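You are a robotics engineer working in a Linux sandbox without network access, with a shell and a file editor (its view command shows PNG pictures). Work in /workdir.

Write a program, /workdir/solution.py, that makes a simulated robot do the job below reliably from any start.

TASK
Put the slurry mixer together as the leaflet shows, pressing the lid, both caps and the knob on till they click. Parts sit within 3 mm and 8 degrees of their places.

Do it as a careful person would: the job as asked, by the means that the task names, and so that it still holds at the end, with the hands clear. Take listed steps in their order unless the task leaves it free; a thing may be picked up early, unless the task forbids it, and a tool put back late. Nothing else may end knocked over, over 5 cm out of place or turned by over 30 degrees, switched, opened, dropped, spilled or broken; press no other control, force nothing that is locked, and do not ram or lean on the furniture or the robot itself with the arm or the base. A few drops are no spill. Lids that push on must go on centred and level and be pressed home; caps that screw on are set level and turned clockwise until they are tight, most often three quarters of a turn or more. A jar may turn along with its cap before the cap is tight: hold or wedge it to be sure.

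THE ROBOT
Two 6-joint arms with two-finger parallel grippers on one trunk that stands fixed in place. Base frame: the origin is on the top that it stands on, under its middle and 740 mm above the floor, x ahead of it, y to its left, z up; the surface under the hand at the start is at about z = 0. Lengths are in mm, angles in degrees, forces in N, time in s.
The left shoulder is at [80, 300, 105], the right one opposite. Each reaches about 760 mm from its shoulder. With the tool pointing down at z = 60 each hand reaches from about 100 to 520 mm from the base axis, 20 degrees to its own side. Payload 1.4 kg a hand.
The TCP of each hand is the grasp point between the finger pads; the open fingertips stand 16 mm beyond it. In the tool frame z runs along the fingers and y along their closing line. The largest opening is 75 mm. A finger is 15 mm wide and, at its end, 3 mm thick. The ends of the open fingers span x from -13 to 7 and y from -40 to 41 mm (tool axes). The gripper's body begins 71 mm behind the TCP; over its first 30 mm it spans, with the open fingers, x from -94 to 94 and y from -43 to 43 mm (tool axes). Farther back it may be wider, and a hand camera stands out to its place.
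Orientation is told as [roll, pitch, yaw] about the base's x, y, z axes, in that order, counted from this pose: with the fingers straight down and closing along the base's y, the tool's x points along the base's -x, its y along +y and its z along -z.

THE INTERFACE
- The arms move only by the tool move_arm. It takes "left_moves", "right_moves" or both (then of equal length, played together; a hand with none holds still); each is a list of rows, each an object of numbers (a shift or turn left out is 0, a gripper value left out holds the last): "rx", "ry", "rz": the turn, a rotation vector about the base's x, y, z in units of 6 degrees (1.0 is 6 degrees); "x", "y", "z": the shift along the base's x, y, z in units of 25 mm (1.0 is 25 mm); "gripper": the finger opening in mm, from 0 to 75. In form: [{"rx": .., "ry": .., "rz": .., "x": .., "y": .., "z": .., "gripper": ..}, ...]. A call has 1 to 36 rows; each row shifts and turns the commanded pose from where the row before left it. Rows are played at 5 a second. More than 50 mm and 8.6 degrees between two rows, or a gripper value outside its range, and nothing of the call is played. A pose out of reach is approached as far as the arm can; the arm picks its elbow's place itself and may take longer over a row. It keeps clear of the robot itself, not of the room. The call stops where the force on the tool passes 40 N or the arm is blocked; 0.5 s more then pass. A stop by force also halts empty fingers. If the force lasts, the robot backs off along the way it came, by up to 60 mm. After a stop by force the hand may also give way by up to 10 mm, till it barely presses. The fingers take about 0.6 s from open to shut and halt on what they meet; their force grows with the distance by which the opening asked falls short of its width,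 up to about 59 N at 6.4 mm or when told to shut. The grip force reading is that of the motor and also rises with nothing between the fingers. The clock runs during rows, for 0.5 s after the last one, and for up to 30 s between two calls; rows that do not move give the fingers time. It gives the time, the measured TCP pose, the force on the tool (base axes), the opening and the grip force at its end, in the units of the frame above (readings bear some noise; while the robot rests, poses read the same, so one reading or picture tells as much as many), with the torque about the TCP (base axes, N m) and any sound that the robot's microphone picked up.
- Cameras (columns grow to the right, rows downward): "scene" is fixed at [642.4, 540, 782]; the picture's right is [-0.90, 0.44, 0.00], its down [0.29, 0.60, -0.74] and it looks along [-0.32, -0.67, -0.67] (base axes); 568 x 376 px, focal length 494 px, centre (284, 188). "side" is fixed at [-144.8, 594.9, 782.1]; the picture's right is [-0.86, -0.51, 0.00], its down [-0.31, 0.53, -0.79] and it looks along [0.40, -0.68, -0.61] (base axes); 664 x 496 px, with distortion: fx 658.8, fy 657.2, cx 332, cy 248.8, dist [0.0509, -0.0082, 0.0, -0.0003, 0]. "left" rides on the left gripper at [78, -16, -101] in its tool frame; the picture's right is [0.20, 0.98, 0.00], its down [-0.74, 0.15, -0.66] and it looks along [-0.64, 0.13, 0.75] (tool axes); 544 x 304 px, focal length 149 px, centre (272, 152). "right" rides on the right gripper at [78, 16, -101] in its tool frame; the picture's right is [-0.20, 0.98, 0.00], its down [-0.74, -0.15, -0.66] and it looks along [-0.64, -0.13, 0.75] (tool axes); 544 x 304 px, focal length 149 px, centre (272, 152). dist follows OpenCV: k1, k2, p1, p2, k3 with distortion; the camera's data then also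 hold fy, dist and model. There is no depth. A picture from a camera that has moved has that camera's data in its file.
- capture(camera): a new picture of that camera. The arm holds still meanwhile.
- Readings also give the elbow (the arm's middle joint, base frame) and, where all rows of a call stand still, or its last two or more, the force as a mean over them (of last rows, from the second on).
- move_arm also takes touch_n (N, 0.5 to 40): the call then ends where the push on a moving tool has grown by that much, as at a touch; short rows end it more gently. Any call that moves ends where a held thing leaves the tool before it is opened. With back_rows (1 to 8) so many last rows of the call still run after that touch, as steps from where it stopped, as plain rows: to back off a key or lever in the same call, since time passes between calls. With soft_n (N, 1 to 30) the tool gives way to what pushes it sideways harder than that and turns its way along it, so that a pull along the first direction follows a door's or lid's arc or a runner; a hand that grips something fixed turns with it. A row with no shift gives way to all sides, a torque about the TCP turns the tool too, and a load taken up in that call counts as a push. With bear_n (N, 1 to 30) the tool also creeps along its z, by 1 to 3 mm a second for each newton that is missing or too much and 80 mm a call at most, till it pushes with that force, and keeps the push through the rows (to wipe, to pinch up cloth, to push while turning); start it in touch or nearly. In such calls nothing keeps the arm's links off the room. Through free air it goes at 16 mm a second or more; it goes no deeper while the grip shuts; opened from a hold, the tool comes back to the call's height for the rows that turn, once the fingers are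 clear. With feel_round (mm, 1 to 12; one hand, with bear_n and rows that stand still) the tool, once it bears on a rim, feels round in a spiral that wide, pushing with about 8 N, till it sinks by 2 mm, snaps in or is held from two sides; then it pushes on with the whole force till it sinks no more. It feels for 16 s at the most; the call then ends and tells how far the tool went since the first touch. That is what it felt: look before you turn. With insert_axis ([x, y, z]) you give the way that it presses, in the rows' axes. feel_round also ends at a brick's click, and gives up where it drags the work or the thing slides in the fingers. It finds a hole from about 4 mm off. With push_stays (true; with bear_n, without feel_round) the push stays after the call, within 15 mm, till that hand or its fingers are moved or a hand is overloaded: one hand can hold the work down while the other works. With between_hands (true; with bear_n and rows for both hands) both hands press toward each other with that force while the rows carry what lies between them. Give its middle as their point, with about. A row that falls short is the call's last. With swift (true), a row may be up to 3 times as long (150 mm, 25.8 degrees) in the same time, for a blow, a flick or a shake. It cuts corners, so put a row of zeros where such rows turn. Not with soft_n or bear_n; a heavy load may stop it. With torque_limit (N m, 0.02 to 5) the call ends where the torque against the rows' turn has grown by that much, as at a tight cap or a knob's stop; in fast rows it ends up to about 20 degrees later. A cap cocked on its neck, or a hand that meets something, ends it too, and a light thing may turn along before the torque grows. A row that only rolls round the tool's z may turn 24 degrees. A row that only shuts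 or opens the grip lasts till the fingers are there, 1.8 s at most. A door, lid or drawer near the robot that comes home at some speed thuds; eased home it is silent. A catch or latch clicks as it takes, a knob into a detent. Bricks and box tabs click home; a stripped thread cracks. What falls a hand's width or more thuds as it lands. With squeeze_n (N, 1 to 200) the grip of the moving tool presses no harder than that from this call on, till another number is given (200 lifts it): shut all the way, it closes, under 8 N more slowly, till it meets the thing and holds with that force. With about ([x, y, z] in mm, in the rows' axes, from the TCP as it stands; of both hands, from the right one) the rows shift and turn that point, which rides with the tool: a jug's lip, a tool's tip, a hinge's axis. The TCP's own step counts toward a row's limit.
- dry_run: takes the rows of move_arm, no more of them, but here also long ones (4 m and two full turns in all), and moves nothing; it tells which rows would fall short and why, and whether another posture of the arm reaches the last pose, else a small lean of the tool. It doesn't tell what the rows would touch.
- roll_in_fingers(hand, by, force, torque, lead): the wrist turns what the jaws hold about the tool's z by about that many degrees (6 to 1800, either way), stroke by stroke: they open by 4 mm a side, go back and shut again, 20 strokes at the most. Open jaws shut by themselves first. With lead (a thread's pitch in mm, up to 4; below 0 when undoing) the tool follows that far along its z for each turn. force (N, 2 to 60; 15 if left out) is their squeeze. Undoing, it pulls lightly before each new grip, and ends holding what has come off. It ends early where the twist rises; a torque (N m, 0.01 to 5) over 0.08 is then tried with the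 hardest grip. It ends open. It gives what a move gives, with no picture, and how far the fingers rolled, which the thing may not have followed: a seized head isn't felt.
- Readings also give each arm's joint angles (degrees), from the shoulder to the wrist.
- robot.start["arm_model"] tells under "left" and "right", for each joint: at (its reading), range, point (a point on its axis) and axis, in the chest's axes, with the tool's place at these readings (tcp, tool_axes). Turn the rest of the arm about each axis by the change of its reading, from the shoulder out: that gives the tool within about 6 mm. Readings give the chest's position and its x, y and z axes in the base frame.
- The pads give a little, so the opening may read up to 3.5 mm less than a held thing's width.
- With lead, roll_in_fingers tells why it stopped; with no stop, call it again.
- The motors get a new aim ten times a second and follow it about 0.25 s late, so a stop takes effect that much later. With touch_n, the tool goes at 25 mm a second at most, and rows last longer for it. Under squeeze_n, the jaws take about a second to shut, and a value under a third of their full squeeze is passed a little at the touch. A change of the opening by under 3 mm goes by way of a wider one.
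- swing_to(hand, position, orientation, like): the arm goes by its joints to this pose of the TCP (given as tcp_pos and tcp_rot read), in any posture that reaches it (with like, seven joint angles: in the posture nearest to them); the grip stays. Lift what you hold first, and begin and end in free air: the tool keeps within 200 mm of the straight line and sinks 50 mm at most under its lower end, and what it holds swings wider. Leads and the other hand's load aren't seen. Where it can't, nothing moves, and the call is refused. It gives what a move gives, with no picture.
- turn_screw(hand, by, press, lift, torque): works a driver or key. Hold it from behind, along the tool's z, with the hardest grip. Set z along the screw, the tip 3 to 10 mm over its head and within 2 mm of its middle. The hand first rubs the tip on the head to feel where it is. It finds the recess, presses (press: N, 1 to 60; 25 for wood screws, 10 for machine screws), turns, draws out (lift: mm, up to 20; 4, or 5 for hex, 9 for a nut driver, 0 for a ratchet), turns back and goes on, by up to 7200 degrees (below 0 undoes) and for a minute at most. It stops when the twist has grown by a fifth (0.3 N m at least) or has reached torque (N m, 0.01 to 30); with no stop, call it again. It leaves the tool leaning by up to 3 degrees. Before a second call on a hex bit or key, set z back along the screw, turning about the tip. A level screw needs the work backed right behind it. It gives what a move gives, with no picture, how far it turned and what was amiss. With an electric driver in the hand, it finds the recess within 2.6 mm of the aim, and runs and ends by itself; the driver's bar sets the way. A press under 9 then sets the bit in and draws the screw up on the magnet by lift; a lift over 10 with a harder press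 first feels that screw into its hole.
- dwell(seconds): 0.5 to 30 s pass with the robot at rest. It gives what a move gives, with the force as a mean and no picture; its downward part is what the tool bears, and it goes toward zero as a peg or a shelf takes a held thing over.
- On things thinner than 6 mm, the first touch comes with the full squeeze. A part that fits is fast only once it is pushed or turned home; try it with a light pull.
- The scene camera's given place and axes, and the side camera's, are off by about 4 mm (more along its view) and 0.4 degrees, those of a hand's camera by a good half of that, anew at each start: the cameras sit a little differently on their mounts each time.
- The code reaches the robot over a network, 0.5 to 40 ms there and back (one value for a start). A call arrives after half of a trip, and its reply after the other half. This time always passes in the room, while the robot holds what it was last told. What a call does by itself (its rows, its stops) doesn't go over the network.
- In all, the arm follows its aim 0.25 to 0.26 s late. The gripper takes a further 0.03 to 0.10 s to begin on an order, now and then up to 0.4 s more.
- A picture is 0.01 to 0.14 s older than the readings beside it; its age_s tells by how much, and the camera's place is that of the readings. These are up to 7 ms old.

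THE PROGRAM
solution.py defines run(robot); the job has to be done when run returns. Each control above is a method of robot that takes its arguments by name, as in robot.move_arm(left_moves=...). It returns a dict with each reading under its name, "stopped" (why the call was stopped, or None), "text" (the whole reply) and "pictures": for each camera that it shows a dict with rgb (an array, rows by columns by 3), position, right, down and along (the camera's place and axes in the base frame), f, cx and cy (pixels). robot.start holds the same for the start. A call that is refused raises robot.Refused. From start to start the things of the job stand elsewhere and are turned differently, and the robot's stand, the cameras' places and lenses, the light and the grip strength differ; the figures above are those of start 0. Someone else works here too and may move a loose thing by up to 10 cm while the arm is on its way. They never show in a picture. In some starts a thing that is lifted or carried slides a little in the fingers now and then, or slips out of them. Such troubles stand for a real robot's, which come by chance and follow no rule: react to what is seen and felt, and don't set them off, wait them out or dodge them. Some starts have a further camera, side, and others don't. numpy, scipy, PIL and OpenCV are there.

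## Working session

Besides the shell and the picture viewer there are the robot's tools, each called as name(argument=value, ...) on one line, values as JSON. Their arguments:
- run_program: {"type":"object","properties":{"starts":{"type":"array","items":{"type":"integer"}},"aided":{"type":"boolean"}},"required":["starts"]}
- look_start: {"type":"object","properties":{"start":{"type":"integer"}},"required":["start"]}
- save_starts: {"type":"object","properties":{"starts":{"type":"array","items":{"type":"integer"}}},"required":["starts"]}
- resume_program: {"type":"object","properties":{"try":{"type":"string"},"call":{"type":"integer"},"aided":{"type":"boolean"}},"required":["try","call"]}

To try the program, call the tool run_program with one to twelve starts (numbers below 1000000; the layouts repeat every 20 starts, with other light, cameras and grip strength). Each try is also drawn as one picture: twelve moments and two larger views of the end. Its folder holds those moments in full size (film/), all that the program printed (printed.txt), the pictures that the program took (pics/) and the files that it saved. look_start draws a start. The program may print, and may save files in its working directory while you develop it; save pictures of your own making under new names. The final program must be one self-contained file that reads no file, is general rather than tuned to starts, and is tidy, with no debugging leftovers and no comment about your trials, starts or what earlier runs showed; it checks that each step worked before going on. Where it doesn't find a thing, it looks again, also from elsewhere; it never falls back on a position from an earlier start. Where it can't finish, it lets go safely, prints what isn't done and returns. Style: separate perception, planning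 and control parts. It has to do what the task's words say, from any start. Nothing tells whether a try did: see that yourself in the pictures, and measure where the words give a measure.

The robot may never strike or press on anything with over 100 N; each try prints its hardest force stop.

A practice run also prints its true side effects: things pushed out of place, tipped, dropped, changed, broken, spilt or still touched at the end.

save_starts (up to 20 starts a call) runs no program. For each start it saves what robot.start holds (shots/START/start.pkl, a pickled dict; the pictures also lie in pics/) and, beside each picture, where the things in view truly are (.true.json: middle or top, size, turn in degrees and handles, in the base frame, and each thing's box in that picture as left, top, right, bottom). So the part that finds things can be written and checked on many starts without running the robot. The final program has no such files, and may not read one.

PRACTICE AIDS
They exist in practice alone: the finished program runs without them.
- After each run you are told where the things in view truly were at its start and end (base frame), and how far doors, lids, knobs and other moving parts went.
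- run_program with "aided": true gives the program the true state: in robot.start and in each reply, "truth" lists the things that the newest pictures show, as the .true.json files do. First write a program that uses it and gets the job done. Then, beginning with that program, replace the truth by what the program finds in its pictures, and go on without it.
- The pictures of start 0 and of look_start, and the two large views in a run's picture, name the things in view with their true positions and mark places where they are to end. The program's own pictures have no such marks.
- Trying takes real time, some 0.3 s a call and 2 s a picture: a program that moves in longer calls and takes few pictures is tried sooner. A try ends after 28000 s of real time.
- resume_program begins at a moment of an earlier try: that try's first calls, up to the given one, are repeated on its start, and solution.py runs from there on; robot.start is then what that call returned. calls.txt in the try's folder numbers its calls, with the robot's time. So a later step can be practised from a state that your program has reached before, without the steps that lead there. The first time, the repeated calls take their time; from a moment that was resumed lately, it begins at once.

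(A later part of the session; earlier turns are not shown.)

run_program(starts=[211,212,213,214,215,216,217,218,219,222,223,226], aided=true)

```text
start 211: the program ran to its end; ended at 1150 s after 507 calls; force stops 0; side effects: none; picture: runs/038_start211/film.png
truly, at the start (base frame, mm): mixer jug middle [350.0, -106.0, 55.0], turned 9.0 degrees; square shaft middle [473.0, -27.0, 81.0], turned -102.0 degrees; wire beater middle [220.0, 37.0, 15.0], turned -92.0 degrees; beater spacer middle [458.0, -286.0, 6.0], turned -106.0 degrees; wire beater middle [373.0, 42.0, 15.0], turned -94.0 degrees; shaft bush middle [206.0, -309.0, 12.0], turned 108.0 degrees; mixer crank middle [210.0, -219.0, 12.0], turned -65.0 degrees; mixer lid middle [133.0, -86.0, 13.0], turned 67.0 degrees; shaft cap middle [112.0, -196.0, 8.0], turned 56.0 degrees; crank knob middle [296.0, -229.0, 14.0], turned 49.0 degrees; spout cap middle [158.0, -229.0, 8.0], turned 76.0 degrees; broccoli crown middle [386.0, 279.0, 29.0], turned -146.0 degrees; broccoli crown middle [386.0, 207.0, 29.0], turned -99.0 degrees; pineapple chunk middle [312.0, 279.0, 18.0], turned -177.0 degrees; pineapple chunk middle [313.0, 206.0, 18.0], turned -130.0 degrees; vegetable board middle [314.0, 207.0, 5.0], turned -90.0 degrees
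truly, at the end (base frame, mm): mixer jug middle [350.0, -106.0, 55.0], turned 9.0 degrees; square shaft middle [331.0, -109.0, 83.0], turned -80.0 degrees; wire beater middle [331.0, -108.0, 85.0], turned -80.0 degrees; beater spacer middle [331.0, -109.0, 65.0], turned -80.0 degrees; wire beater middle [330.0, -109.0, 44.0], turned -80.0 degrees; shaft bush middle [331.0, -109.0, 126.0], turned -170.0 degrees; mixer crank middle [351.0, -105.0, 150.0], turned 7.0 degrees; mixer lid middle [330.0, -109.0, 115.0], turned 8.0 degrees; shaft cap middle [332.0, -108.0, 158.0], turned -77.0 degrees; crank knob middle [374.0, -102.0, 159.0], turned 62.0 degrees; spout cap middle [335.0, -143.0, 123.0], turned -13.0 degrees; pineapple chunk middle [312.0, 279.0, 18.0], turned -177.0 degrees; broccoli crown middle [386.0, 279.0, 29.0], turned -146.0 degrees; mushroom cap middle [242.0, 279.0, 21.0], turned 121.0 degrees; pineapple chunk middle [313.0, 206.0, 18.0], turned -130.0 degrees; broccoli crown middle [386.0, 207.0, 29.0], turned -99.0 degrees
Setback with the shaft cap: the arm fell short
The mixer is put together.

start 212: the program ran to its end; ended at 1057 s after 471 calls; force stops 0; side effects: none; picture: runs/038_start212/film.png
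truly, at the start (base frame, mm): mixer jug middle [302.0, -146.0, 55.0], turned -76.0 degrees; square shaft middle [483.0, 31.0, 81.0], turned -88.0 degrees; wire beater middle [235.0, 17.0, 15.0], turned -176.0 degrees; beater spacer middle [151.0, -250.0, 6.0], turned -3.0 degrees; wire beater middle [384.0, -3.0, 15.0], turned 171.0 degrees; shaft bush middle [445.0, -143.0, 12.0], turned 159.0 degrees; mixer crank middle [139.0, -186.0, 12.0], turned 30.0 degrees; mixer lid middle [280.0, -308.0, 13.0], turned -178.0 degrees; shaft cap middle [449.0, -284.0, 8.0], turned 108.0 degrees; crank knob middle [141.0, 57.0, 14.0], turned 41.0 degrees; spout cap middle [202.0, -222.0, 8.0], turned 36.0 degrees; broccoli crown middle [386.0, 279.0, 29.0], turned -146.0 degrees; broccoli crown middle [386.0, 207.0, 29.0], turned -99.0 degrees; pineapple chunk middle [312.0, 279.0, 18.0], turned -177.0 degrees; pineapple chunk middle [313.0, 206.0, 18.0], turned -130.0 degrees; vegetable board middle [314.0, 207.0, 5.0], turned -90.0 degrees
truly, at the end (base frame, mm): mixer jug middle [302.0, -146.0, 55.0], turned -76.0 degrees; square shaft middle [297.0, -126.0, 83.0], turned -76.0 degrees; wire beater middle [297.0, -126.0, 43.0], turned -169.0 degrees; beater spacer middle [296.0, -126.0, 65.0], turned -166.0 degrees; wire beater middle [296.0, -126.0, 85.0], turned -169.0 degrees; shaft bush middle [297.0, -126.0, 126.0], turned 106.0 degrees; mixer crank middle [302.0, -146.0, 150.0], turned -76.0 degrees; mixer lid middle [297.0, -127.0, 115.0], turned -75.0 degrees; shaft cap middle [297.0, -126.0, 158.0], turned 143.0 degrees; crank knob middle [307.0, -167.0, 160.0], turned -9.0 degrees; spout cap middle [264.0, -135.0, 123.0], turned 74.0 degrees; pineapple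 chunk middle [312.0, 279.0, 18.0], turned -177.0 degrees; broccoli crown middle [386.0, 279.0, 29.0], turned -146.0 degrees; mushroom cap middle [242.0, 279.0, 21.0], turned 121.0 degrees; pineapple chunk middle [313.0, 206.0, 18.0], turned -130.0 degrees; broccoli crown middle [386.0, 207.0, 29.0], turned -99.0 degrees
The mixer is put together.

start 213: the program ran to its end; ended at 1009 s after 462 calls; force stops 0; side effects: none; picture: runs/038_start213/film.png
truly, at the start (base frame, mm): mixer jug middle [337.0, -138.0, 55.0], turned -90.0 degrees; square shaft middle [466.0, 32.0, 81.0], turned -93.0 degrees; wire beater middle [262.0, 11.0, 15.0], turned -99.0 degrees; beater spacer middle [220.0, -194.0, 6.0], turned 60.0 degrees; wire beater middle [373.0, 6.0, 15.0], turned -77.0 degrees; shaft bush middle [188.0, 41.0, 12.0], turned 171.0 degrees; mixer crank middle [303.0, -261.0, 12.0], turned 114.0 degrees; mixer lid middle [458.0, -259.0, 13.0], turned -98.0 degrees; shaft cap middle [432.0, -123.0, 8.0], turned -46.0 degrees; crank knob middle [204.0, -104.0, 14.0], turned 52.0 degrees; spout cap middle [157.0, -64.0, 8.0], turned 36.0 degrees; broccoli crown middle [386.0, 279.0, 29.0], turned -146.0 degrees; broccoli crown middle [386.0, 207.0, 29.0], turned -99.0 degrees; pineapple chunk middle [312.0, 279.0, 18.0], turned -177.0 degrees; pineapple chunk middle [313.0, 206.0, 18.0], turned -130.0 degrees; vegetable board middle [314.0, 207.0, 5.0], turned -90.0 degrees
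truly, at the end (base frame, mm): mixer jug middle [337.0, -138.0, 55.0], turned -90.0 degrees; square shaft middle [338.0, -119.0, 83.0], turned -90.0 degrees; wire beater middle [337.0, -119.0, 44.0], turned -88.0 degrees; beater spacer middle [338.0, -119.0, 65.0], turned 89.0 degrees; wire beater middle [338.0, -119.0, 85.0], turned -90.0 degrees; shaft bush middle [337.0, -119.0, 126.0], turned 92.0 degrees; mixer crank middle [337.0, -140.0, 150.0], turned -90.0 degrees; mixer lid middle [337.0, -118.0, 115.0], turned -90.0 degrees; shaft cap middle [338.0, -119.0, 158.0], turned -128.0 degrees; crank knob middle [337.0, -162.0, 159.0], turned 17.0 degrees; spout cap middle [303.0, -119.0, 123.0], turned 7.0 degrees; pineapple chunk middle [312.0, 279.0, 18.0], turned -177.0 degrees; broccoli crown middle [386.0, 279.0, 29.0], turned -146.0 degrees; mushroom cap middle [242.0, 279.0, 21.0], turned 121.0 degrees; pineapple chunk middle [313.0, 206.0, 18.0], turned -130.0 degrees; broccoli crown middle [386.0, 207.0, 29.0], turned -99.0 degrees
The mixer is put together.

start 214: the program ran to its end; ended at 1297 s after 550 calls; force stops 0; side effects: none; picture: runs/038_start214/film.png
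truly, at the start (base frame, mm): mixer jug middle [349.0, -117.0, 55.0], turned -83.0 degrees; square shaft middle [472.0, -33.0, 81.0], turned -89.0 degrees; wire beater middle [214.0, 29.0, 15.0], turned -112.0 degrees; beater spacer middle [432.0, -104.0, 6.0], turned 60.0 degrees; wire beater middle [369.0, 32.0, 15.0], turned 117.0 degrees; shaft bush middle [221.0, -308.0, 12.0], turned 128.0 degrees; mixer crank middle [248.0, -98.0, 12.0], turned -115.0 degrees; mixer lid middle [434.0, -269.0, 13.0], turned 82.0 degrees; shaft cap middle [181.0, -63.0, 8.0], turned 81.0 degrees; crank knob middle [443.0, -155.0, 14.0], turned 21.0 degrees; spout cap middle [146.0, -119.0, 8.0], turned -89.0 degrees; broccoli crown middle [386.0, 279.0, 29.0], turned -146.0 degrees; broccoli crown middle [386.0, 207.0, 29.0], turned -99.0 degrees; pineapple chunk middle [312.0, 279.0, 18.0], turned -177.0 degrees; pineapple chunk middle [313.0, 206.0, 18.0], turned -130.0 degrees; vegetable board middle [314.0, 207.0, 5.0], turned -90.0 degrees
truly, at the end (base frame, mm): mixer jug middle [349.0, -116.0, 55.0], turned -83.0 degrees; square shaft middle [347.0, -96.0, 83.0], turned -82.0 degrees; wire beater middle [348.0, -96.0, 85.0], turned -172.0 degrees; beater spacer middle [347.0, -97.0, 65.0], turned 98.0 degrees; wire beater middle [347.0, -96.0, 43.0], turned -171.0 degrees; shaft bush middle [347.0, -96.0, 126.0], turned -171.0 degrees; mixer crank middle [350.0, -115.0, 150.0], turned -84.0 degrees; mixer lid middle [347.0, -97.0, 115.0], turned -83.0 degrees; shaft cap middle [347.0, -96.0, 158.0], turned 50.0 degrees; crank knob middle [352.0, -138.0, 160.0], turned 2.0 degrees; spout cap middle [313.0, -101.0, 123.0], turned -105.0 degrees; pineapple chunk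 middle [312.0, 279.0, 18.0], turned -177.0 degrees; broccoli crown middle [386.0, 279.0, 29.0], turned -146.0 degrees; mushroom cap middle [242.0, 279.0, 21.0], turned 121.0 degrees; pineapple chunk middle [313.0, 206.0, 18.0], turned -130.0 degrees; broccoli crown middle [386.0, 207.0, 29.0], turned -99.0 degrees
Setback with the beater: it is not where it was
The mixer is put together.

start 215: the program ran to its end; ended at 1494 s after 591 calls; force stops 0; side effects: none; picture: runs/038_start215/film.png
truly, at the start (base frame, mm): mixer jug middle [387.0, -121.0, 55.0], turned -90.0 degrees; square shaft middle [462.0, -8.0, 81.0], turned -95.0 degrees; wire beater middle [129.0, -57.0, 15.0], turned 72.0 degrees; beater spacer middle [217.0, -228.0, 6.0], turned -89.0 degrees; wire beater middle [271.0, 38.0, 15.0], turned -106.0 degrees; shaft bush middle [176.0, -169.0, 12.0], turned -19.0 degrees; mixer crank middle [241.0, -91.0, 12.0], turned 93.0 degrees; mixer lid middle [406.0, -291.0, 13.0], turned 10.0 degrees; shaft cap middle [479.0, -116.0, 8.0], turned -129.0 degrees; crank knob middle [257.0, -234.0, 14.0], turned 31.0 degrees; spout cap middle [310.0, -314.0, 8.0], turned -117.0 degrees; broccoli crown middle [386.0, 279.0, 29.0], turned -146.0 degrees; broccoli crown middle [386.0, 207.0, 29.0], turned -99.0 degrees; pineapple chunk middle [312.0, 279.0, 18.0], turned -177.0 degrees; pineapple chunk middle [313.0, 206.0, 18.0], turned -130.0 degrees; vegetable board middle [314.0, 207.0, 5.0], turned -90.0 degrees
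truly, at the end (base frame, mm): mixer jug middle [360.0, -61.0, 55.0], turned -89.0 degrees; square shaft middle [360.0, -41.0, 83.0], turned -90.0 degrees; wire beater middle [361.0, -41.0, 85.0], turned -1.0 degrees; beater spacer middle [360.0, -41.0, 65.0], turned -1.0 degrees; wire beater middle [360.0, -41.0, 44.0], turned -91.0 degrees; shaft bush middle [360.0, -41.0, 126.0], turned 3.0 degrees; mixer crank middle [361.0, -61.0, 150.0], turned -88.0 degrees; mixer lid middle [360.0, -41.0, 115.0], turned -87.0 degrees; shaft cap middle [361.0, -41.0, 158.0], turned 170.0 degrees; crank knob middle [362.0, -84.0, 160.0], turned 65.0 degrees; spout cap middle [326.0, -43.0, 123.0], turned -76.0 degrees; pineapple chunk middle [312.0, 279.0, 18.0], turned -177.0 degrees; broccoli crown middle [386.0, 279.0, 29.0], turned -146.0 degrees; mushroom cap middle [242.0, 279.0, 21.0], turned 121.0 degrees; pineapple chunk middle [313.0, 206.0, 18.0], turned -130.0 degrees; broccoli crown middle [386.0, 207.0, 29.0], turned -99.0 degrees
Setback with the shaft: the jug is not where it was
Setback with the crank: the way is out of the arm's reach
The mixer is put together.

start 216: the program ran to its end; ended at 1460 s after 600 calls; force stops 0; side effects: none; picture: runs/038_start216/film.png
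truly, at the start (base frame, mm): mixer jug middle [432.0, -129.0, 55.0], turned -116.0 degrees; square shaft middle [468.0, 3.0, 81.0], turned -91.0 degrees; wire beater middle [136.0, 27.0, 15.0], turned 104.0 degrees; beater spacer middle [327.0, -122.0, 6.0], turned -175.0 degrees; wire beater middle [304.0, 31.0, 15.0], turned -43.0 degrees; shaft bush middle [201.0, -279.0, 12.0], turned 180.0 degrees; mixer crank middle [264.0, -314.0, 12.0], turned 101.0 degrees; mixer lid middle [102.0, -136.0, 13.0], turned -114.0 degrees; shaft cap middle [373.0, -291.0, 8.0], turned -23.0 degrees; crank knob middle [228.0, -83.0, 14.0], turned -164.0 degrees; spout cap middle [213.0, -146.0, 8.0], turned -148.0 degrees; broccoli crown middle [386.0, 279.0, 29.0], turned -146.0 degrees; broccoli crown middle [386.0, 207.0, 29.0], turned -99.0 degrees; pineapple chunk middle [312.0, 279.0, 18.0], turned -177.0 degrees; pineapple chunk middle [313.0, 206.0, 18.0], turned -130.0 degrees; vegetable board middle [314.0, 207.0, 5.0], turned -90.0 degrees
truly, at the end (base frame, mm): mixer jug middle [432.0, -129.0, 55.0], turned -116.0 degrees; square shaft middle [442.0, -110.0, 83.0], turned -28.0 degrees; wire beater middle [442.0, -110.0, 85.0], turned -28.0 degrees; beater spacer middle [442.0, -110.0, 65.0], turned 152.0 degrees; wire beater middle [441.0, -110.0, 44.0], turned -27.0 degrees; shaft bush middle [442.0, -110.0, 126.0], turned -114.0 degrees; mixer crank middle [433.0, -128.0, 150.0], turned -117.0 degrees; mixer lid middle [441.0, -111.0, 115.0], turned -116.0 degrees; shaft cap middle [442.0, -110.0, 158.0], turned -7.0 degrees; crank knob middle [423.0, -148.0, 160.0], turned 163.0 degrees; spout cap middle [411.0, -96.0, 123.0], turned -168.0 degrees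; pineapple chunk middle [312.0, 279.0, 18.0], turned -177.0 degrees; broccoli crown middle [386.0, 279.0, 29.0], turned -146.0 degrees; mushroom cap middle [242.0, 279.0, 21.0], turned 121.0 degrees; vegetable board middle [314.0, 207.0, 5.0], turned -90.0 degrees; skewer rack middle [361.0, 445.0, 94.0], turned -90.0 degrees
Setback with the beater: it is not where it was
Setback with the bush: it does not go on
The mixer is put together.

start 217: the program ran to its end; ended at 937 s after 429 calls; force stops 0; side effects: none; picture: runs/038_start217/film.png
truly, at the start (base frame, mm): mixer jug middle [346.0, -116.0, 55.0], turned -89.0 degrees; square shaft middle [427.0, 11.0, 81.0], turned -94.0 degrees; wire beater middle [167.0, -36.0, 15.0], turned 23.0 degrees; beater spacer middle [455.0, -60.0, 6.0], turned -36.0 degrees; wire beater middle [298.0, 34.0, 15.0], turned -102.0 degrees; shaft bush middle [475.0, -111.0, 12.0], turned -12.0 degrees; mixer crank middle [251.0, -306.0, 12.0], turned 12.0 degrees; mixer lid middle [459.0, -285.0, 13.0], turned 170.0 degrees; shaft cap middle [164.0, -155.0, 8.0], turned -39.0 degrees; crank knob middle [244.0, -219.0, 14.0], turned -76.0 degrees; spout cap middle [216.0, -157.0, 8.0], turned -98.0 degrees; broccoli crown middle [386.0, 279.0, 29.0], turned -146.0 degrees; broccoli crown middle [386.0, 207.0, 29.0], turned -99.0 degrees; pineapple chunk middle [312.0, 279.0, 18.0], turned -177.0 degrees; pineapple chunk middle [313.0, 206.0, 18.0], turned -130.0 degrees; vegetable board middle [314.0, 207.0, 5.0], turned -90.0 degrees
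truly, at the end (base frame, mm): mixer jug middle [346.0, -116.0, 55.0], turned -89.0 degrees; square shaft middle [346.0, -96.0, 83.0], turned 179.0 degrees; wire beater middle [347.0, -95.0, 44.0], turned -1.0 degrees; beater spacer middle [346.0, -95.0, 65.0], turned -90.0 degrees; wire beater middle [346.0, -95.0, 85.0], turned -89.0 degrees; shaft bush middle [346.0, -96.0, 126.0], turned -1.0 degrees; mixer crank middle [346.0, -116.0, 150.0], turned -91.0 degrees; mixer lid middle [346.0, -96.0, 115.0], turned -89.0 degrees; shaft cap middle [346.0, -96.0, 158.0], turned -34.0 degrees; crank knob middle [345.0, -139.0, 160.0], turned -53.0 degrees; spout cap middle [312.0, -96.0, 123.0], turned -91.0 degrees; pineapple chunk middle [312.0, 279.0, 18.0], turned -177.0 degrees; broccoli crown middle [386.0, 279.0, 29.0], turned -146.0 degrees; mushroom cap middle [242.0, 279.0, 21.0], turned 121.0 degrees; pineapple chunk middle [313.0, 206.0, 18.0], turned -130.0 degrees; broccoli crown middle [386.0, 207.0, 29.0], turned -99.0 degrees
The mixer is put together.

start 218: the program ran to its end; ended at 1103 s after 480 calls; force stops 0; side effects: none; picture: runs/038_start218/film.png
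truly, at the start (base frame, mm): mixer jug middle [335.0, -118.0, 55.0], turned -2.0 degrees; square shaft middle [464.0, 21.0, 81.0], turned -90.0 degrees; wire beater middle [146.0, 17.0, 15.0], turned 82.0 degrees; beater spacer middle [370.0, 1.0, 6.0], turned -133.0 degrees; wire beater middle [251.0, 33.0, 15.0], turned -79.0 degrees; shaft bush middle [486.0, -45.0, 12.0], turned 65.0 degrees; mixer crank middle [186.0, -65.0, 12.0], turned 147.0 degrees; mixer lid middle [401.0, -340.0, 13.0], turned -20.0 degrees; shaft cap middle [303.0, -332.0, 8.0], turned 122.0 degrees; crank knob middle [274.0, -272.0, 14.0], turned 88.0 degrees; spout cap middle [222.0, -208.0, 8.0], turned 84.0 degrees; broccoli crown middle [386.0, 279.0, 29.0], turned -146.0 degrees; broccoli crown middle [386.0, 207.0, 29.0], turned -99.0 degrees; pineapple chunk middle [312.0, 279.0, 18.0], turned -177.0 degrees; pineapple chunk middle [313.0, 206.0, 18.0], turned -130.0 degrees; vegetable board middle [314.0, 207.0, 5.0], turned -90.0 degrees
truly, at the end (base frame, mm): mixer jug middle [335.0, -118.0, 55.0], turned -2.0 degrees; square shaft middle [316.0, -118.0, 83.0], turned -91.0 degrees; wire beater middle [316.0, -118.0, 44.0], turned 0.0 degrees; beater spacer middle [316.0, -117.0, 65.0], turned -89.0 degrees; wire beater middle [316.0, -118.0, 86.0], turned -91.0 degrees; shaft bush middle [316.0, -117.0, 126.0], turned 88.0 degrees; mixer crank middle [337.0, -119.0, 150.0], turned -1.0 degrees; mixer lid middle [315.0, -117.0, 115.0], turned -3.0 degrees; shaft cap middle [317.0, -118.0, 158.0], turned 166.0 degrees; crank knob middle [359.0, -119.0, 159.0], turned 108.0 degrees; spout cap middle [313.0, -151.0, 123.0], turned 127.0 degrees; pineapple chunk middle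 [312.0, 279.0, 18.0], turned -177.0 degrees; broccoli crown middle [386.0, 279.0, 29.0], turned -146.0 degrees; mushroom cap middle [242.0, 279.0, 21.0], turned 121.0 degrees; pineapple chunk middle [313.0, 206.0, 18.0], turned -130.0 degrees; broccoli crown middle [386.0, 207.0, 29.0], turned -99.0 degrees
Setback with the beater: it is not where it was
The mixer is put together.

start 219: the program ran to its end; ended at 1215 s after 505 calls; force stops 0; side effects: none; picture: runs/038_start219/film.png
truly, at the start (base frame, mm): mixer jug middle [354.0, -115.0, 55.0], turned -86.0 degrees; square shaft middle [461.0, 1.0, 81.0], turned -83.0 degrees; wire beater middle [226.0, -66.0, 15.0], turned -28.0 degrees; beater spacer middle [225.0, -167.0, 6.0], turned -126.0 degrees; wire beater middle [356.0, 18.0, 15.0], turned -74.0 degrees; shaft bush middle [484.0, -188.0, 12.0], turned -157.0 degrees; mixer crank middle [128.0, -48.0, 12.0], turned -164.0 degrees; mixer lid middle [315.0, -268.0, 13.0], turned 97.0 degrees; shaft cap middle [489.0, -240.0, 8.0], turned 78.0 degrees; crank knob middle [116.0, -2.0, 14.0], turned 173.0 degrees; spout cap middle [175.0, -160.0, 8.0], turned -110.0 degrees; broccoli crown middle [386.0, 279.0, 29.0], turned -146.0 degrees; broccoli crown middle [386.0, 207.0, 29.0], turned -99.0 degrees; pineapple chunk middle [312.0, 279.0, 18.0], turned -177.0 degrees; pineapple chunk middle [313.0, 206.0, 18.0], turned -130.0 degrees; vegetable board middle [314.0, 207.0, 5.0], turned -90.0 degrees
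truly, at the end (base frame, mm): mixer jug middle [354.0, -115.0, 55.0], turned -85.0 degrees; square shaft middle [352.0, -95.0, 83.0], turned -85.0 degrees; wire beater middle [352.0, -95.0, 44.0], turned -85.0 degrees; beater spacer middle [352.0, -95.0, 65.0], turned -175.0 degrees; wire beater middle [351.0, -96.0, 86.0], turned -86.0 degrees; shaft bush middle [352.0, -95.0, 126.0], turned -177.0 degrees; mixer crank middle [353.0, -116.0, 150.0], turned -86.0 degrees; mixer lid middle [352.0, -95.0, 115.0], turned -85.0 degrees; shaft cap middle [352.0, -96.0, 158.0], turned 112.0 degrees; crank knob middle [354.0, -138.0, 159.0], turned 125.0 degrees; spout cap middle [318.0, -98.0, 123.0], turned -99.0 degrees; pineapple chunk middle [312.0, 279.0, 18.0], turned -177.0 degrees; broccoli crown middle [386.0, 279.0, 29.0], turned -146.0 degrees; mushroom cap middle [242.0, 279.0, 21.0], turned 121.0 degrees; pineapple chunk middle [313.0, 206.0, 18.0], turned -130.0 degrees; broccoli crown middle [386.0, 207.0, 29.0], turned -99.0 degrees
The mixer is put together.

start 222: the program ran to its end; ended at 1200 s after 632 calls; force stops 0; side effects: none; picture: runs/038_start222/film.png
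truly, at the start (base frame, mm): mixer jug middle [439.0, -149.0, 55.0], turned 114.0 degrees; square shaft middle [471.0, -11.0, 81.0], turned -67.0 degrees; wire beater middle [191.0, -73.0, 15.0], turned -79.0 degrees; beater spacer middle [125.0, -242.0, 6.0], turned 92.0 degrees; wire beater middle [364.0, 13.0, 15.0], turned -58.0 degrees; shaft bush middle [311.0, -111.0, 12.0], turned -148.0 degrees; mixer crank middle [311.0, -290.0, 12.0], turned -89.0 degrees; mixer lid middle [435.0, -316.0, 13.0], turned 112.0 degrees; shaft cap middle [248.0, -147.0, 8.0], turned -37.0 degrees; crank knob middle [168.0, -225.0, 14.0], turned 119.0 degrees; spout cap middle [266.0, 42.0, 8.0], turned -59.0 degrees; broccoli crown middle [386.0, 279.0, 29.0], turned -146.0 degrees; broccoli crown middle [386.0, 207.0, 29.0], turned -99.0 degrees; pineapple chunk middle [312.0, 279.0, 18.0], turned -177.0 degrees; pineapple chunk middle [313.0, 206.0, 18.0], turned -130.0 degrees; vegetable board middle [314.0, 207.0, 5.0], turned -90.0 degrees
truly, at the end (base frame, mm): mixer jug middle [440.0, -149.0, 55.0], turned 114.0 degrees; square shaft middle [448.0, -167.0, 83.0], turned -65.0 degrees; wire beater middle [447.0, -167.0, 44.0], turned -155.0 degrees; beater spacer middle [448.0, -167.0, 65.0], turned 21.0 degrees; wire beater middle [449.0, -166.0, 86.0], turned -67.0 degrees; shaft bush middle [448.0, -167.0, 126.0], turned -159.0 degrees; mixer crank middle [441.0, -149.0, 150.0], turned 115.0 degrees; mixer lid middle [448.0, -167.0, 115.0], turned 116.0 degrees; shaft cap middle [449.0, -167.0, 158.0], turned -50.0 degrees; crank knob middle [432.0, -129.0, 160.0], turned 150.0 degrees; spout cap middle [479.0, -152.0, 123.0], turned -102.0 degrees;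 broccoli crown middle [386.0, 279.0, 29.0], turned -146.0 degrees; pineapple chunk middle [313.0, 206.0, 18.0], turned -130.0 degrees; vegetable board middle [314.0, 207.0, 5.0], turned -90.0 degrees; pineapple chunk middle [314.0, 133.0, 18.0], turned -83.0 degrees; broccoli crown middle [386.0, 135.0, 29.0], turned -52.0 degrees
Setback with the spacer: there is no way to grasp it
The mixer is put together.

start 223: the program ran to its end; ended at 1165 s after 508 calls; force stops 0; side effects: none; picture: runs/038_start223/film.png
truly, at the start (base frame, mm): mixer jug middle [360.0, -135.0, 55.0], turned -90.0 degrees; square shaft middle [479.0, -51.0, 81.0], turned -89.0 degrees; wire beater middle [205.0, -5.0, 15.0], turned -66.0 degrees; beater spacer middle [196.0, -137.0, 6.0], turned 168.0 degrees; wire beater middle [378.0, 33.0, 15.0], turned -77.0 degrees; shaft bush middle [167.0, -236.0, 12.0], turned -55.0 degrees; mixer crank middle [261.0, -121.0, 12.0], turned -163.0 degrees; mixer lid middle [348.0, -284.0, 13.0], turned -7.0 degrees; shaft cap middle [484.0, -202.0, 8.0], turned 123.0 degrees; crank knob middle [85.0, -134.0, 14.0], turned -43.0 degrees; spout cap middle [219.0, -222.0, 8.0], turned -74.0 degrees; broccoli crown middle [386.0, 279.0, 29.0], turned -146.0 degrees; broccoli crown middle [386.0, 207.0, 29.0], turned -99.0 degrees; pineapple chunk middle [312.0, 279.0, 18.0], turned -177.0 degrees; pineapple chunk middle [313.0, 206.0, 18.0], turned -130.0 degrees; vegetable board middle [314.0, 207.0, 5.0], turned -90.0 degrees
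truly, at the end (base frame, mm): mixer jug middle [360.0, -135.0, 55.0], turned -90.0 degrees; square shaft middle [360.0, -115.0, 83.0], turned -89.0 degrees; wire beater middle [360.0, -115.0, 43.0], turned -90.0 degrees; beater spacer middle [360.0, -114.0, 65.0], turned 178.0 degrees; wire beater middle [361.0, -114.0, 85.0], turned -91.0 degrees; shaft bush middle [360.0, -115.0, 126.0], turned -1.0 degrees; mixer crank middle [361.0, -135.0, 150.0], turned -89.0 degrees; mixer lid middle [360.0, -115.0, 115.0], turned -89.0 degrees; shaft cap middle [361.0, -115.0, 158.0], turned 142.0 degrees; crank knob middle [19.0, -71.0, 14.0], turned -58.0 degrees; spout cap middle [326.0, -116.0, 123.0], turned -38.0 degrees; pineapple chunk middle [312.0, 279.0, 18.0], turned -177.0 degrees; broccoli crown middle [386.0, 279.0, 29.0], turned -146.0 degrees; mushroom cap middle [242.0, 279.0, 21.0], turned 121.0 degrees; pineapple chunk middle [313.0, 206.0, 18.0], turned -130.0 degrees; broccoli crown middle [386.0, 207.0, 29.0], turned -99.0 degrees
Setback with the knob: it is not where it was
Stopped: not found: knob. Not put on: knob

start 226: the program ran to its end; ended at 1086 s after 487 calls; force stops 0; side effects: none; picture: runs/038_start226/film.png
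truly, at the start (base frame, mm): mixer jug middle [372.0, -133.0, 55.0], turned -88.0 degrees; square shaft middle [471.0, 53.0, 81.0], turned -80.0 degrees; wire beater middle [251.0, -42.0, 15.0], turned -14.0 degrees; beater spacer middle [470.0, -105.0, 6.0], turned -144.0 degrees; wire beater middle [367.0, 26.0, 15.0], turned -166.0 degrees; shaft bush middle [290.0, -194.0, 12.0], turned -69.0 degrees; mixer crank middle [168.0, -223.0, 12.0], turned 48.0 degrees; mixer lid middle [450.0, -284.0, 13.0], turned -178.0 degrees; shaft cap middle [291.0, -236.0, 8.0], turned -170.0 degrees; crank knob middle [364.0, -306.0, 14.0], turned 34.0 degrees; spout cap middle [246.0, 49.0, 8.0], turned 28.0 degrees; broccoli crown middle [386.0, 279.0, 29.0], turned -146.0 degrees; broccoli crown middle [386.0, 207.0, 29.0], turned -99.0 degrees; pineapple chunk middle [312.0, 279.0, 18.0], turned -177.0 degrees; pineapple chunk middle [313.0, 206.0, 18.0], turned -130.0 degrees; vegetable board middle [314.0, 207.0, 5.0], turned -90.0 degrees
truly, at the end (base frame, mm): mixer jug middle [372.0, -133.0, 55.0], turned -88.0 degrees; square shaft middle [371.0, -113.0, 83.0], turned -89.0 degrees; wire beater middle [371.0, -112.0, 44.0], turned 0.0 degrees; beater spacer middle [371.0, -112.0, 65.0], turned 0.0 degrees; wire beater middle [371.0, -113.0, 85.0], turned -180.0 degrees; shaft bush middle [371.0, -113.0, 126.0], turned -87.0 degrees; mixer crank middle [373.0, -133.0, 150.0], turned -89.0 degrees; mixer lid middle [371.0, -113.0, 115.0], turned -89.0 degrees; shaft cap middle [372.0, -113.0, 158.0], turned -163.0 degrees; crank knob middle [373.0, -156.0, 160.0], turned 63.0 degrees; spout cap middle [337.0, -114.0, 123.0], turned -1.0 degrees; broccoli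 crown middle [386.0, 279.0, 29.0], turned -146.0 degrees; pineapple chunk middle [313.0, 206.0, 18.0], turned -130.0 degrees; broccoli crown middle [386.0, 207.0, 29.0], turned -99.0 degrees; mushroom cap middle [242.0, 207.0, 21.0], turned 168.0 degrees; vegetable board middle [314.0, 207.0, 5.0], turned -90.0 degrees
The mixer is put together.
```

```bash
cd /workdir && cat m/e_find.py; grep -n "SAVE\|SETBACK\|refind" runs/038_start223/notes.txt | tail -8; grep -n WORK_AREA m/*.py
```

```text
# ======================================================================
# Perception: finding things on the table
# ======================================================================

def patches(view, kind):
    """Pixel and rough place of each patch of colour that could be this part."""
    _, _, boxes, middles = cv2.connectedComponentsWithStats(view.painted(kind.paint).astype(np.uint8))
    places, depths = view.on_level(middles, kind.core[0, 2])
    width = 2 * kind.shape.tubes[0][3]
    for (x, y, w, h, area), uv, place, depth in list(zip(boxes, middles, places, depths))[1:]:
        whole = view.open[y:y + h, x:x + w].min() > 0
        size = np.sqrt(area * depth / norm(place - view.frame()[:3, 3])) * depth / view.focal / width
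        inside = np.all((place[:2] > WORK_AREA[0]) & (place[:2] < WORK_AREA[1]))
        if whole and inside and 0.55 < size < 1.1 + kind.height / 80:
            yield uv, place


def calibrate_roughly(views):
    """Take the largest errors out of the arm models, with the brightly coloured parts as marks."""
    marks, candidates = [], {}
    for kind in (LID, KNOB, SPOUT_CAP, SPACER):
        found = [(view, uv, place) for view in views for uv, place in patches(view, kind)]
        if len(found) >= 3:
            places = np.array([place for *_, place in found])
            closeness = np.exp(-(cdist(places, places) / 30) ** 2)
            crowd = [sum(other is view and norm(p - place) < 100 for other, _, p in found)
                     for view, _, place in found]
            middle = places[np.argmax(closeness @ (1 / np.array(crowd) ** 2))]
            marks.append(Thing(kind).put(pose(middle), [30, 30, 1, 0, 0, 0]))
            candidates[marks[-1]] = found
    free = [mark.shift for mark in marks] + [e for arm in {v.arm: 0 for v in views} for e in arm.errors]
    for tolerance in (20, 10, 5, 3, 2):
        sightings = []
        for mark, view in itertools.product(marks, views):
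            pixels = [uv for seen_in, uv, _ in candidates[mark] if seen_in is view]
            if pixels:
                uv = min(pixels, key=lambda p: norm(p - view.project(mark.position)))
                weight = 0.3 if mark.kind is LID else 1.0
                sightings.append(Sighting(view, mark, np.zeros((2, 3)), uv, np.eye(2), weight))
        solve(sightings, free, tolerance)


class Sweep:
    """Many pictures laid onto planes. Edges that truly lie in a plane add up there."""

    CELL = 1.5
    RIM = 110       # cells of padding, enough for the longest part

    def __init__(self, views, area=WORK_AREA):
        self.views, self.corner = views, area[0]
        xs, ys = (np.arange(low, high, self.CELL) for low, high in area.T)
        self.grid = np.stack(np.meshgrid(xs, ys, 0.0), -1)[:, :, 0].astype(np.float32)
        self.layers = {}

    def laid_on(self, plane):
        total, count = 0.0, 0.03
        for view in self.views:
            seen = cv2.transform(self.grid, (inverse(view.frame()) @ plane)[:3])
            uv = view.pixels(seen).astype(np.float32)
            weight = sample(view.open, uv) * (view.focal / seen[..., 2].clip(150)) ** 2
            total = total + grain_of(*slopes(sample(view.rgb, uv)), 4.0) * weight[..., None]
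            count = count + weight[..., None]
        return (total / count).astype(np.float32)

    def layer(self, z):
        if z not in self.layers:
            rim = (self.RIM, self.RIM)
            self.layers[z] = np.pad(self.laid_on(pose(z * UP)), (rim, rim, (0, 0)))
        return self.layers[z]

    def match(self, shape, frame):
        """For every cell, how well the level edges of a shape match when it is moved there."""
        eye = apply(inverse(frame), 1e4 * UP)
        points, along, keep = shape.edges_from(eye)
        points, along = apply(frame, points), along @ frame[:3, :3].T
        keep = np.flatnonzero(keep & (abs(along[:, 2]) < 0.5))
        rows, columns = self.grid.shape[:2]
        total = np.zeros((rows, columns), np.float32)
        for point, direction in zip(points[keep], -doubled(unit(along[keep, :2]))):
            x, y = np.round(point[:2] / self.CELL).astype(int) + self.RIM
            layer = self.layer(1 + 2.25 * round((point[2] - 1) / 2.25))
            total += cv2.transform(layer[y:y + rows, x:x + columns], direction[None])
        return total / len(keep)

    def guesses(self, kind, lie):
        """Where a part that lies this way may be, the likeliest place first."""
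        period = kind.period if abs(lie[2, 2]) > 0.99 else 360
        yaws = np.arange(0, max(period, 1), 6.0)
        scores = np.array([self.match(kind.shape, upright((0, 0, 0), yaw) @ lie) for yaw in yaws])
        best = scores.max(0)
        peaks = np.argwhere(best >= cv2.dilate(best, np.ones((7, 7))))
        for row, column in peaks[np.argsort(-best[tuple(peaks.T)])]:
            origin = upright(self.grid[row, column], yaws[scores[:, row, column].argmax()])
            yield Thing(kind).put(origin, on_table(1.5, 5), lie=lie)

    def find(self, kind, others, lie=np.eye(4)):
        """The likeness of the best match for a part where none of the others is, and that match."""
        guesses = (g for g in self.guesses(kind, lie) if not any(overlap(g, other) for other in others))
        guesses = sorted(itertools.islice(guesses, 30), key=lambda g: -likeness(best_views(self.views, g, 4), g))
        results = [(fit(best_views(self.views, g, 6), g, others, 100), g) for g in guesses[:3]]
        return max(results, key=lambda result: result[0], default=(0.0, None))

    def find_fallen(self, part, others):
        """The same for a part that may have tumbled, and rolled some way from where it was."""
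        def rate(rival):
            score = fit(best_views(self.views, rival, 10), rival, others, 200)
            on_its_side = rival.lie[0, 2]       # it then hides some of its outline in its own shadow
            return score + 0.08 * on_its_side - min(norm(rival.position - part.position) / 2500, 0.12)

        kind, rivals = part.kind, []
        lies = [np.eye(4)] + [kind.shape.grounded(tipped(kind, lean)) for lean in TUMBLES[kind]]
        for found in [part] + [self.find(kind, others, lie)[1] for lie in lies]:
            if found and all(norm(found.origin[:3, 3] - rival.origin[:3, 3]) > 4 for rival in rivals):
                rivals += [Thing(kind).put(found.origin @ turned(yaw), on_table(3, 20), lie=lie)
                           for lie, yaw in itertools.product(lies, range(0, 360, 60))]
        score, best = max(zip(map(rate, rivals), rivals), key=lambda result: result[0])
        if not kind.period:
            top, bottom = (unevenness(self.views, best, z, others) for z in (kind.height - 1, 0.8))
            _note('ends', top, bottom)
            best.lie = best.lie @ tipped(kind, 180 * (top > bottom))
        return score, best


def tipped(kind, lean):
    """A part's pose when it is tipped about its middle."""
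    return twist((0, 0, kind.height / 2, 0, lean, 0)) @ pose(-kind.height / 2 * UP)


def unevenness(views, thing, z, others):
    """How much the brightness varies over an end of a part: little on a plain end, much on one with a hole."""
    face = apply(thing.frame(), np.concatenate([ring(radius, z) for radius in (2, 5, 7.3)]))
    total, count = 0.1 * 300, 300.0        # an end that is not seen counts as halfway between
    for view in views:
        if view.shows(face, [thing, *others]).all():
            uv = view.project(face)
            shades, weight = sample(view.hsv, uv)[:, 2], min(cv2.contourArea(uv[-8:].astype(np.float32)), 60) ** 2
            total, count = total + weight * shades.std() / (shades.mean() + 0.15), count + weight
    return total / count


def leaflet_foot(views, nearest, y):
    """How far ahead the leaning leaflet stands at this y, if that shows, or else the nearest it can be."""
    sweep = Sweep(views, np.array([(20, y - 110), (170, y + 110)]))
    xs = nearest + np.arange(0, 44, 2)
    scores = [np.mean(sweep.laid_on(pose((x, 0, 0), LEAFLET_LEAN)) ** 2) for x in xs]
    _note('leaflet', nearest, (1000 * np.array(scores)).astype(int))
    return xs[np.argmax(scores)] if max(scores) > 1.5 * min(scores) else nearest


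def enough(kind):
    """The least likeness that counts as a find: less for see-through things, more for a plain wooden disc."""
    return {JUG: 0.3, BEATER: 0.32, STAND: 0.5}.get(kind, 0.36)


def overlap(thing, other):
    core = apply(inverse(other.frame()) @ thing.frame(), thing.kind.core)
    return other.shape.distance(core).min() < 0


def best_views(views, thing, count):
    core = apply(thing.frame(), thing.kind.core)
    return sorted(views, key=lambda v: -sample(v.open, v.project(core)) @ v.detail(core))[:count]


286:273 SAVE 6 cpu 117
340:315 SAVE 7 cpu 126
391:357 SAVE 8 cpu 135
429:392 SAVE 9 cpu 142
437:397 SETBACK it is not where it was
440:428 refind knob 0.06 (array([237.46, 134.51,  -0.  ]), 0) [([19.0, -71.0, 14.0], -58.0, 0, [0.0, 28.0])]
444:468 refind knob 0.07 (array([  75.01, -149.25,   11.03]), 90) [([19.0, -71.0, 14.0], -58.0, 0, [0.0, 28.0])]
448:508 refind knob 0.07 (array([  75.96, -124.97,   11.03]), 90) [([19.0, -71.0, 14.0], -58.0, 0, [0.0, 28.0])]
m/d_view.py:5:WORK_AREA = np.array([(30.0, -520.0), (570.0, 230.0)])      # corners of the table part that is searched
m/d_view.py:103:        spots = np.stack(np.meshgrid(*np.linspace(*WORK_AREA, 60)[8:-8].T, 0), -1).reshape(-1, 3)
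m/e_find.py:13:        inside = np.all((place[:2] > WORK_AREA[0]) & (place[:2] < WORK_AREA[1]))
m/e_find.py:49:    def __init__(self, views, area=WORK_AREA):
```

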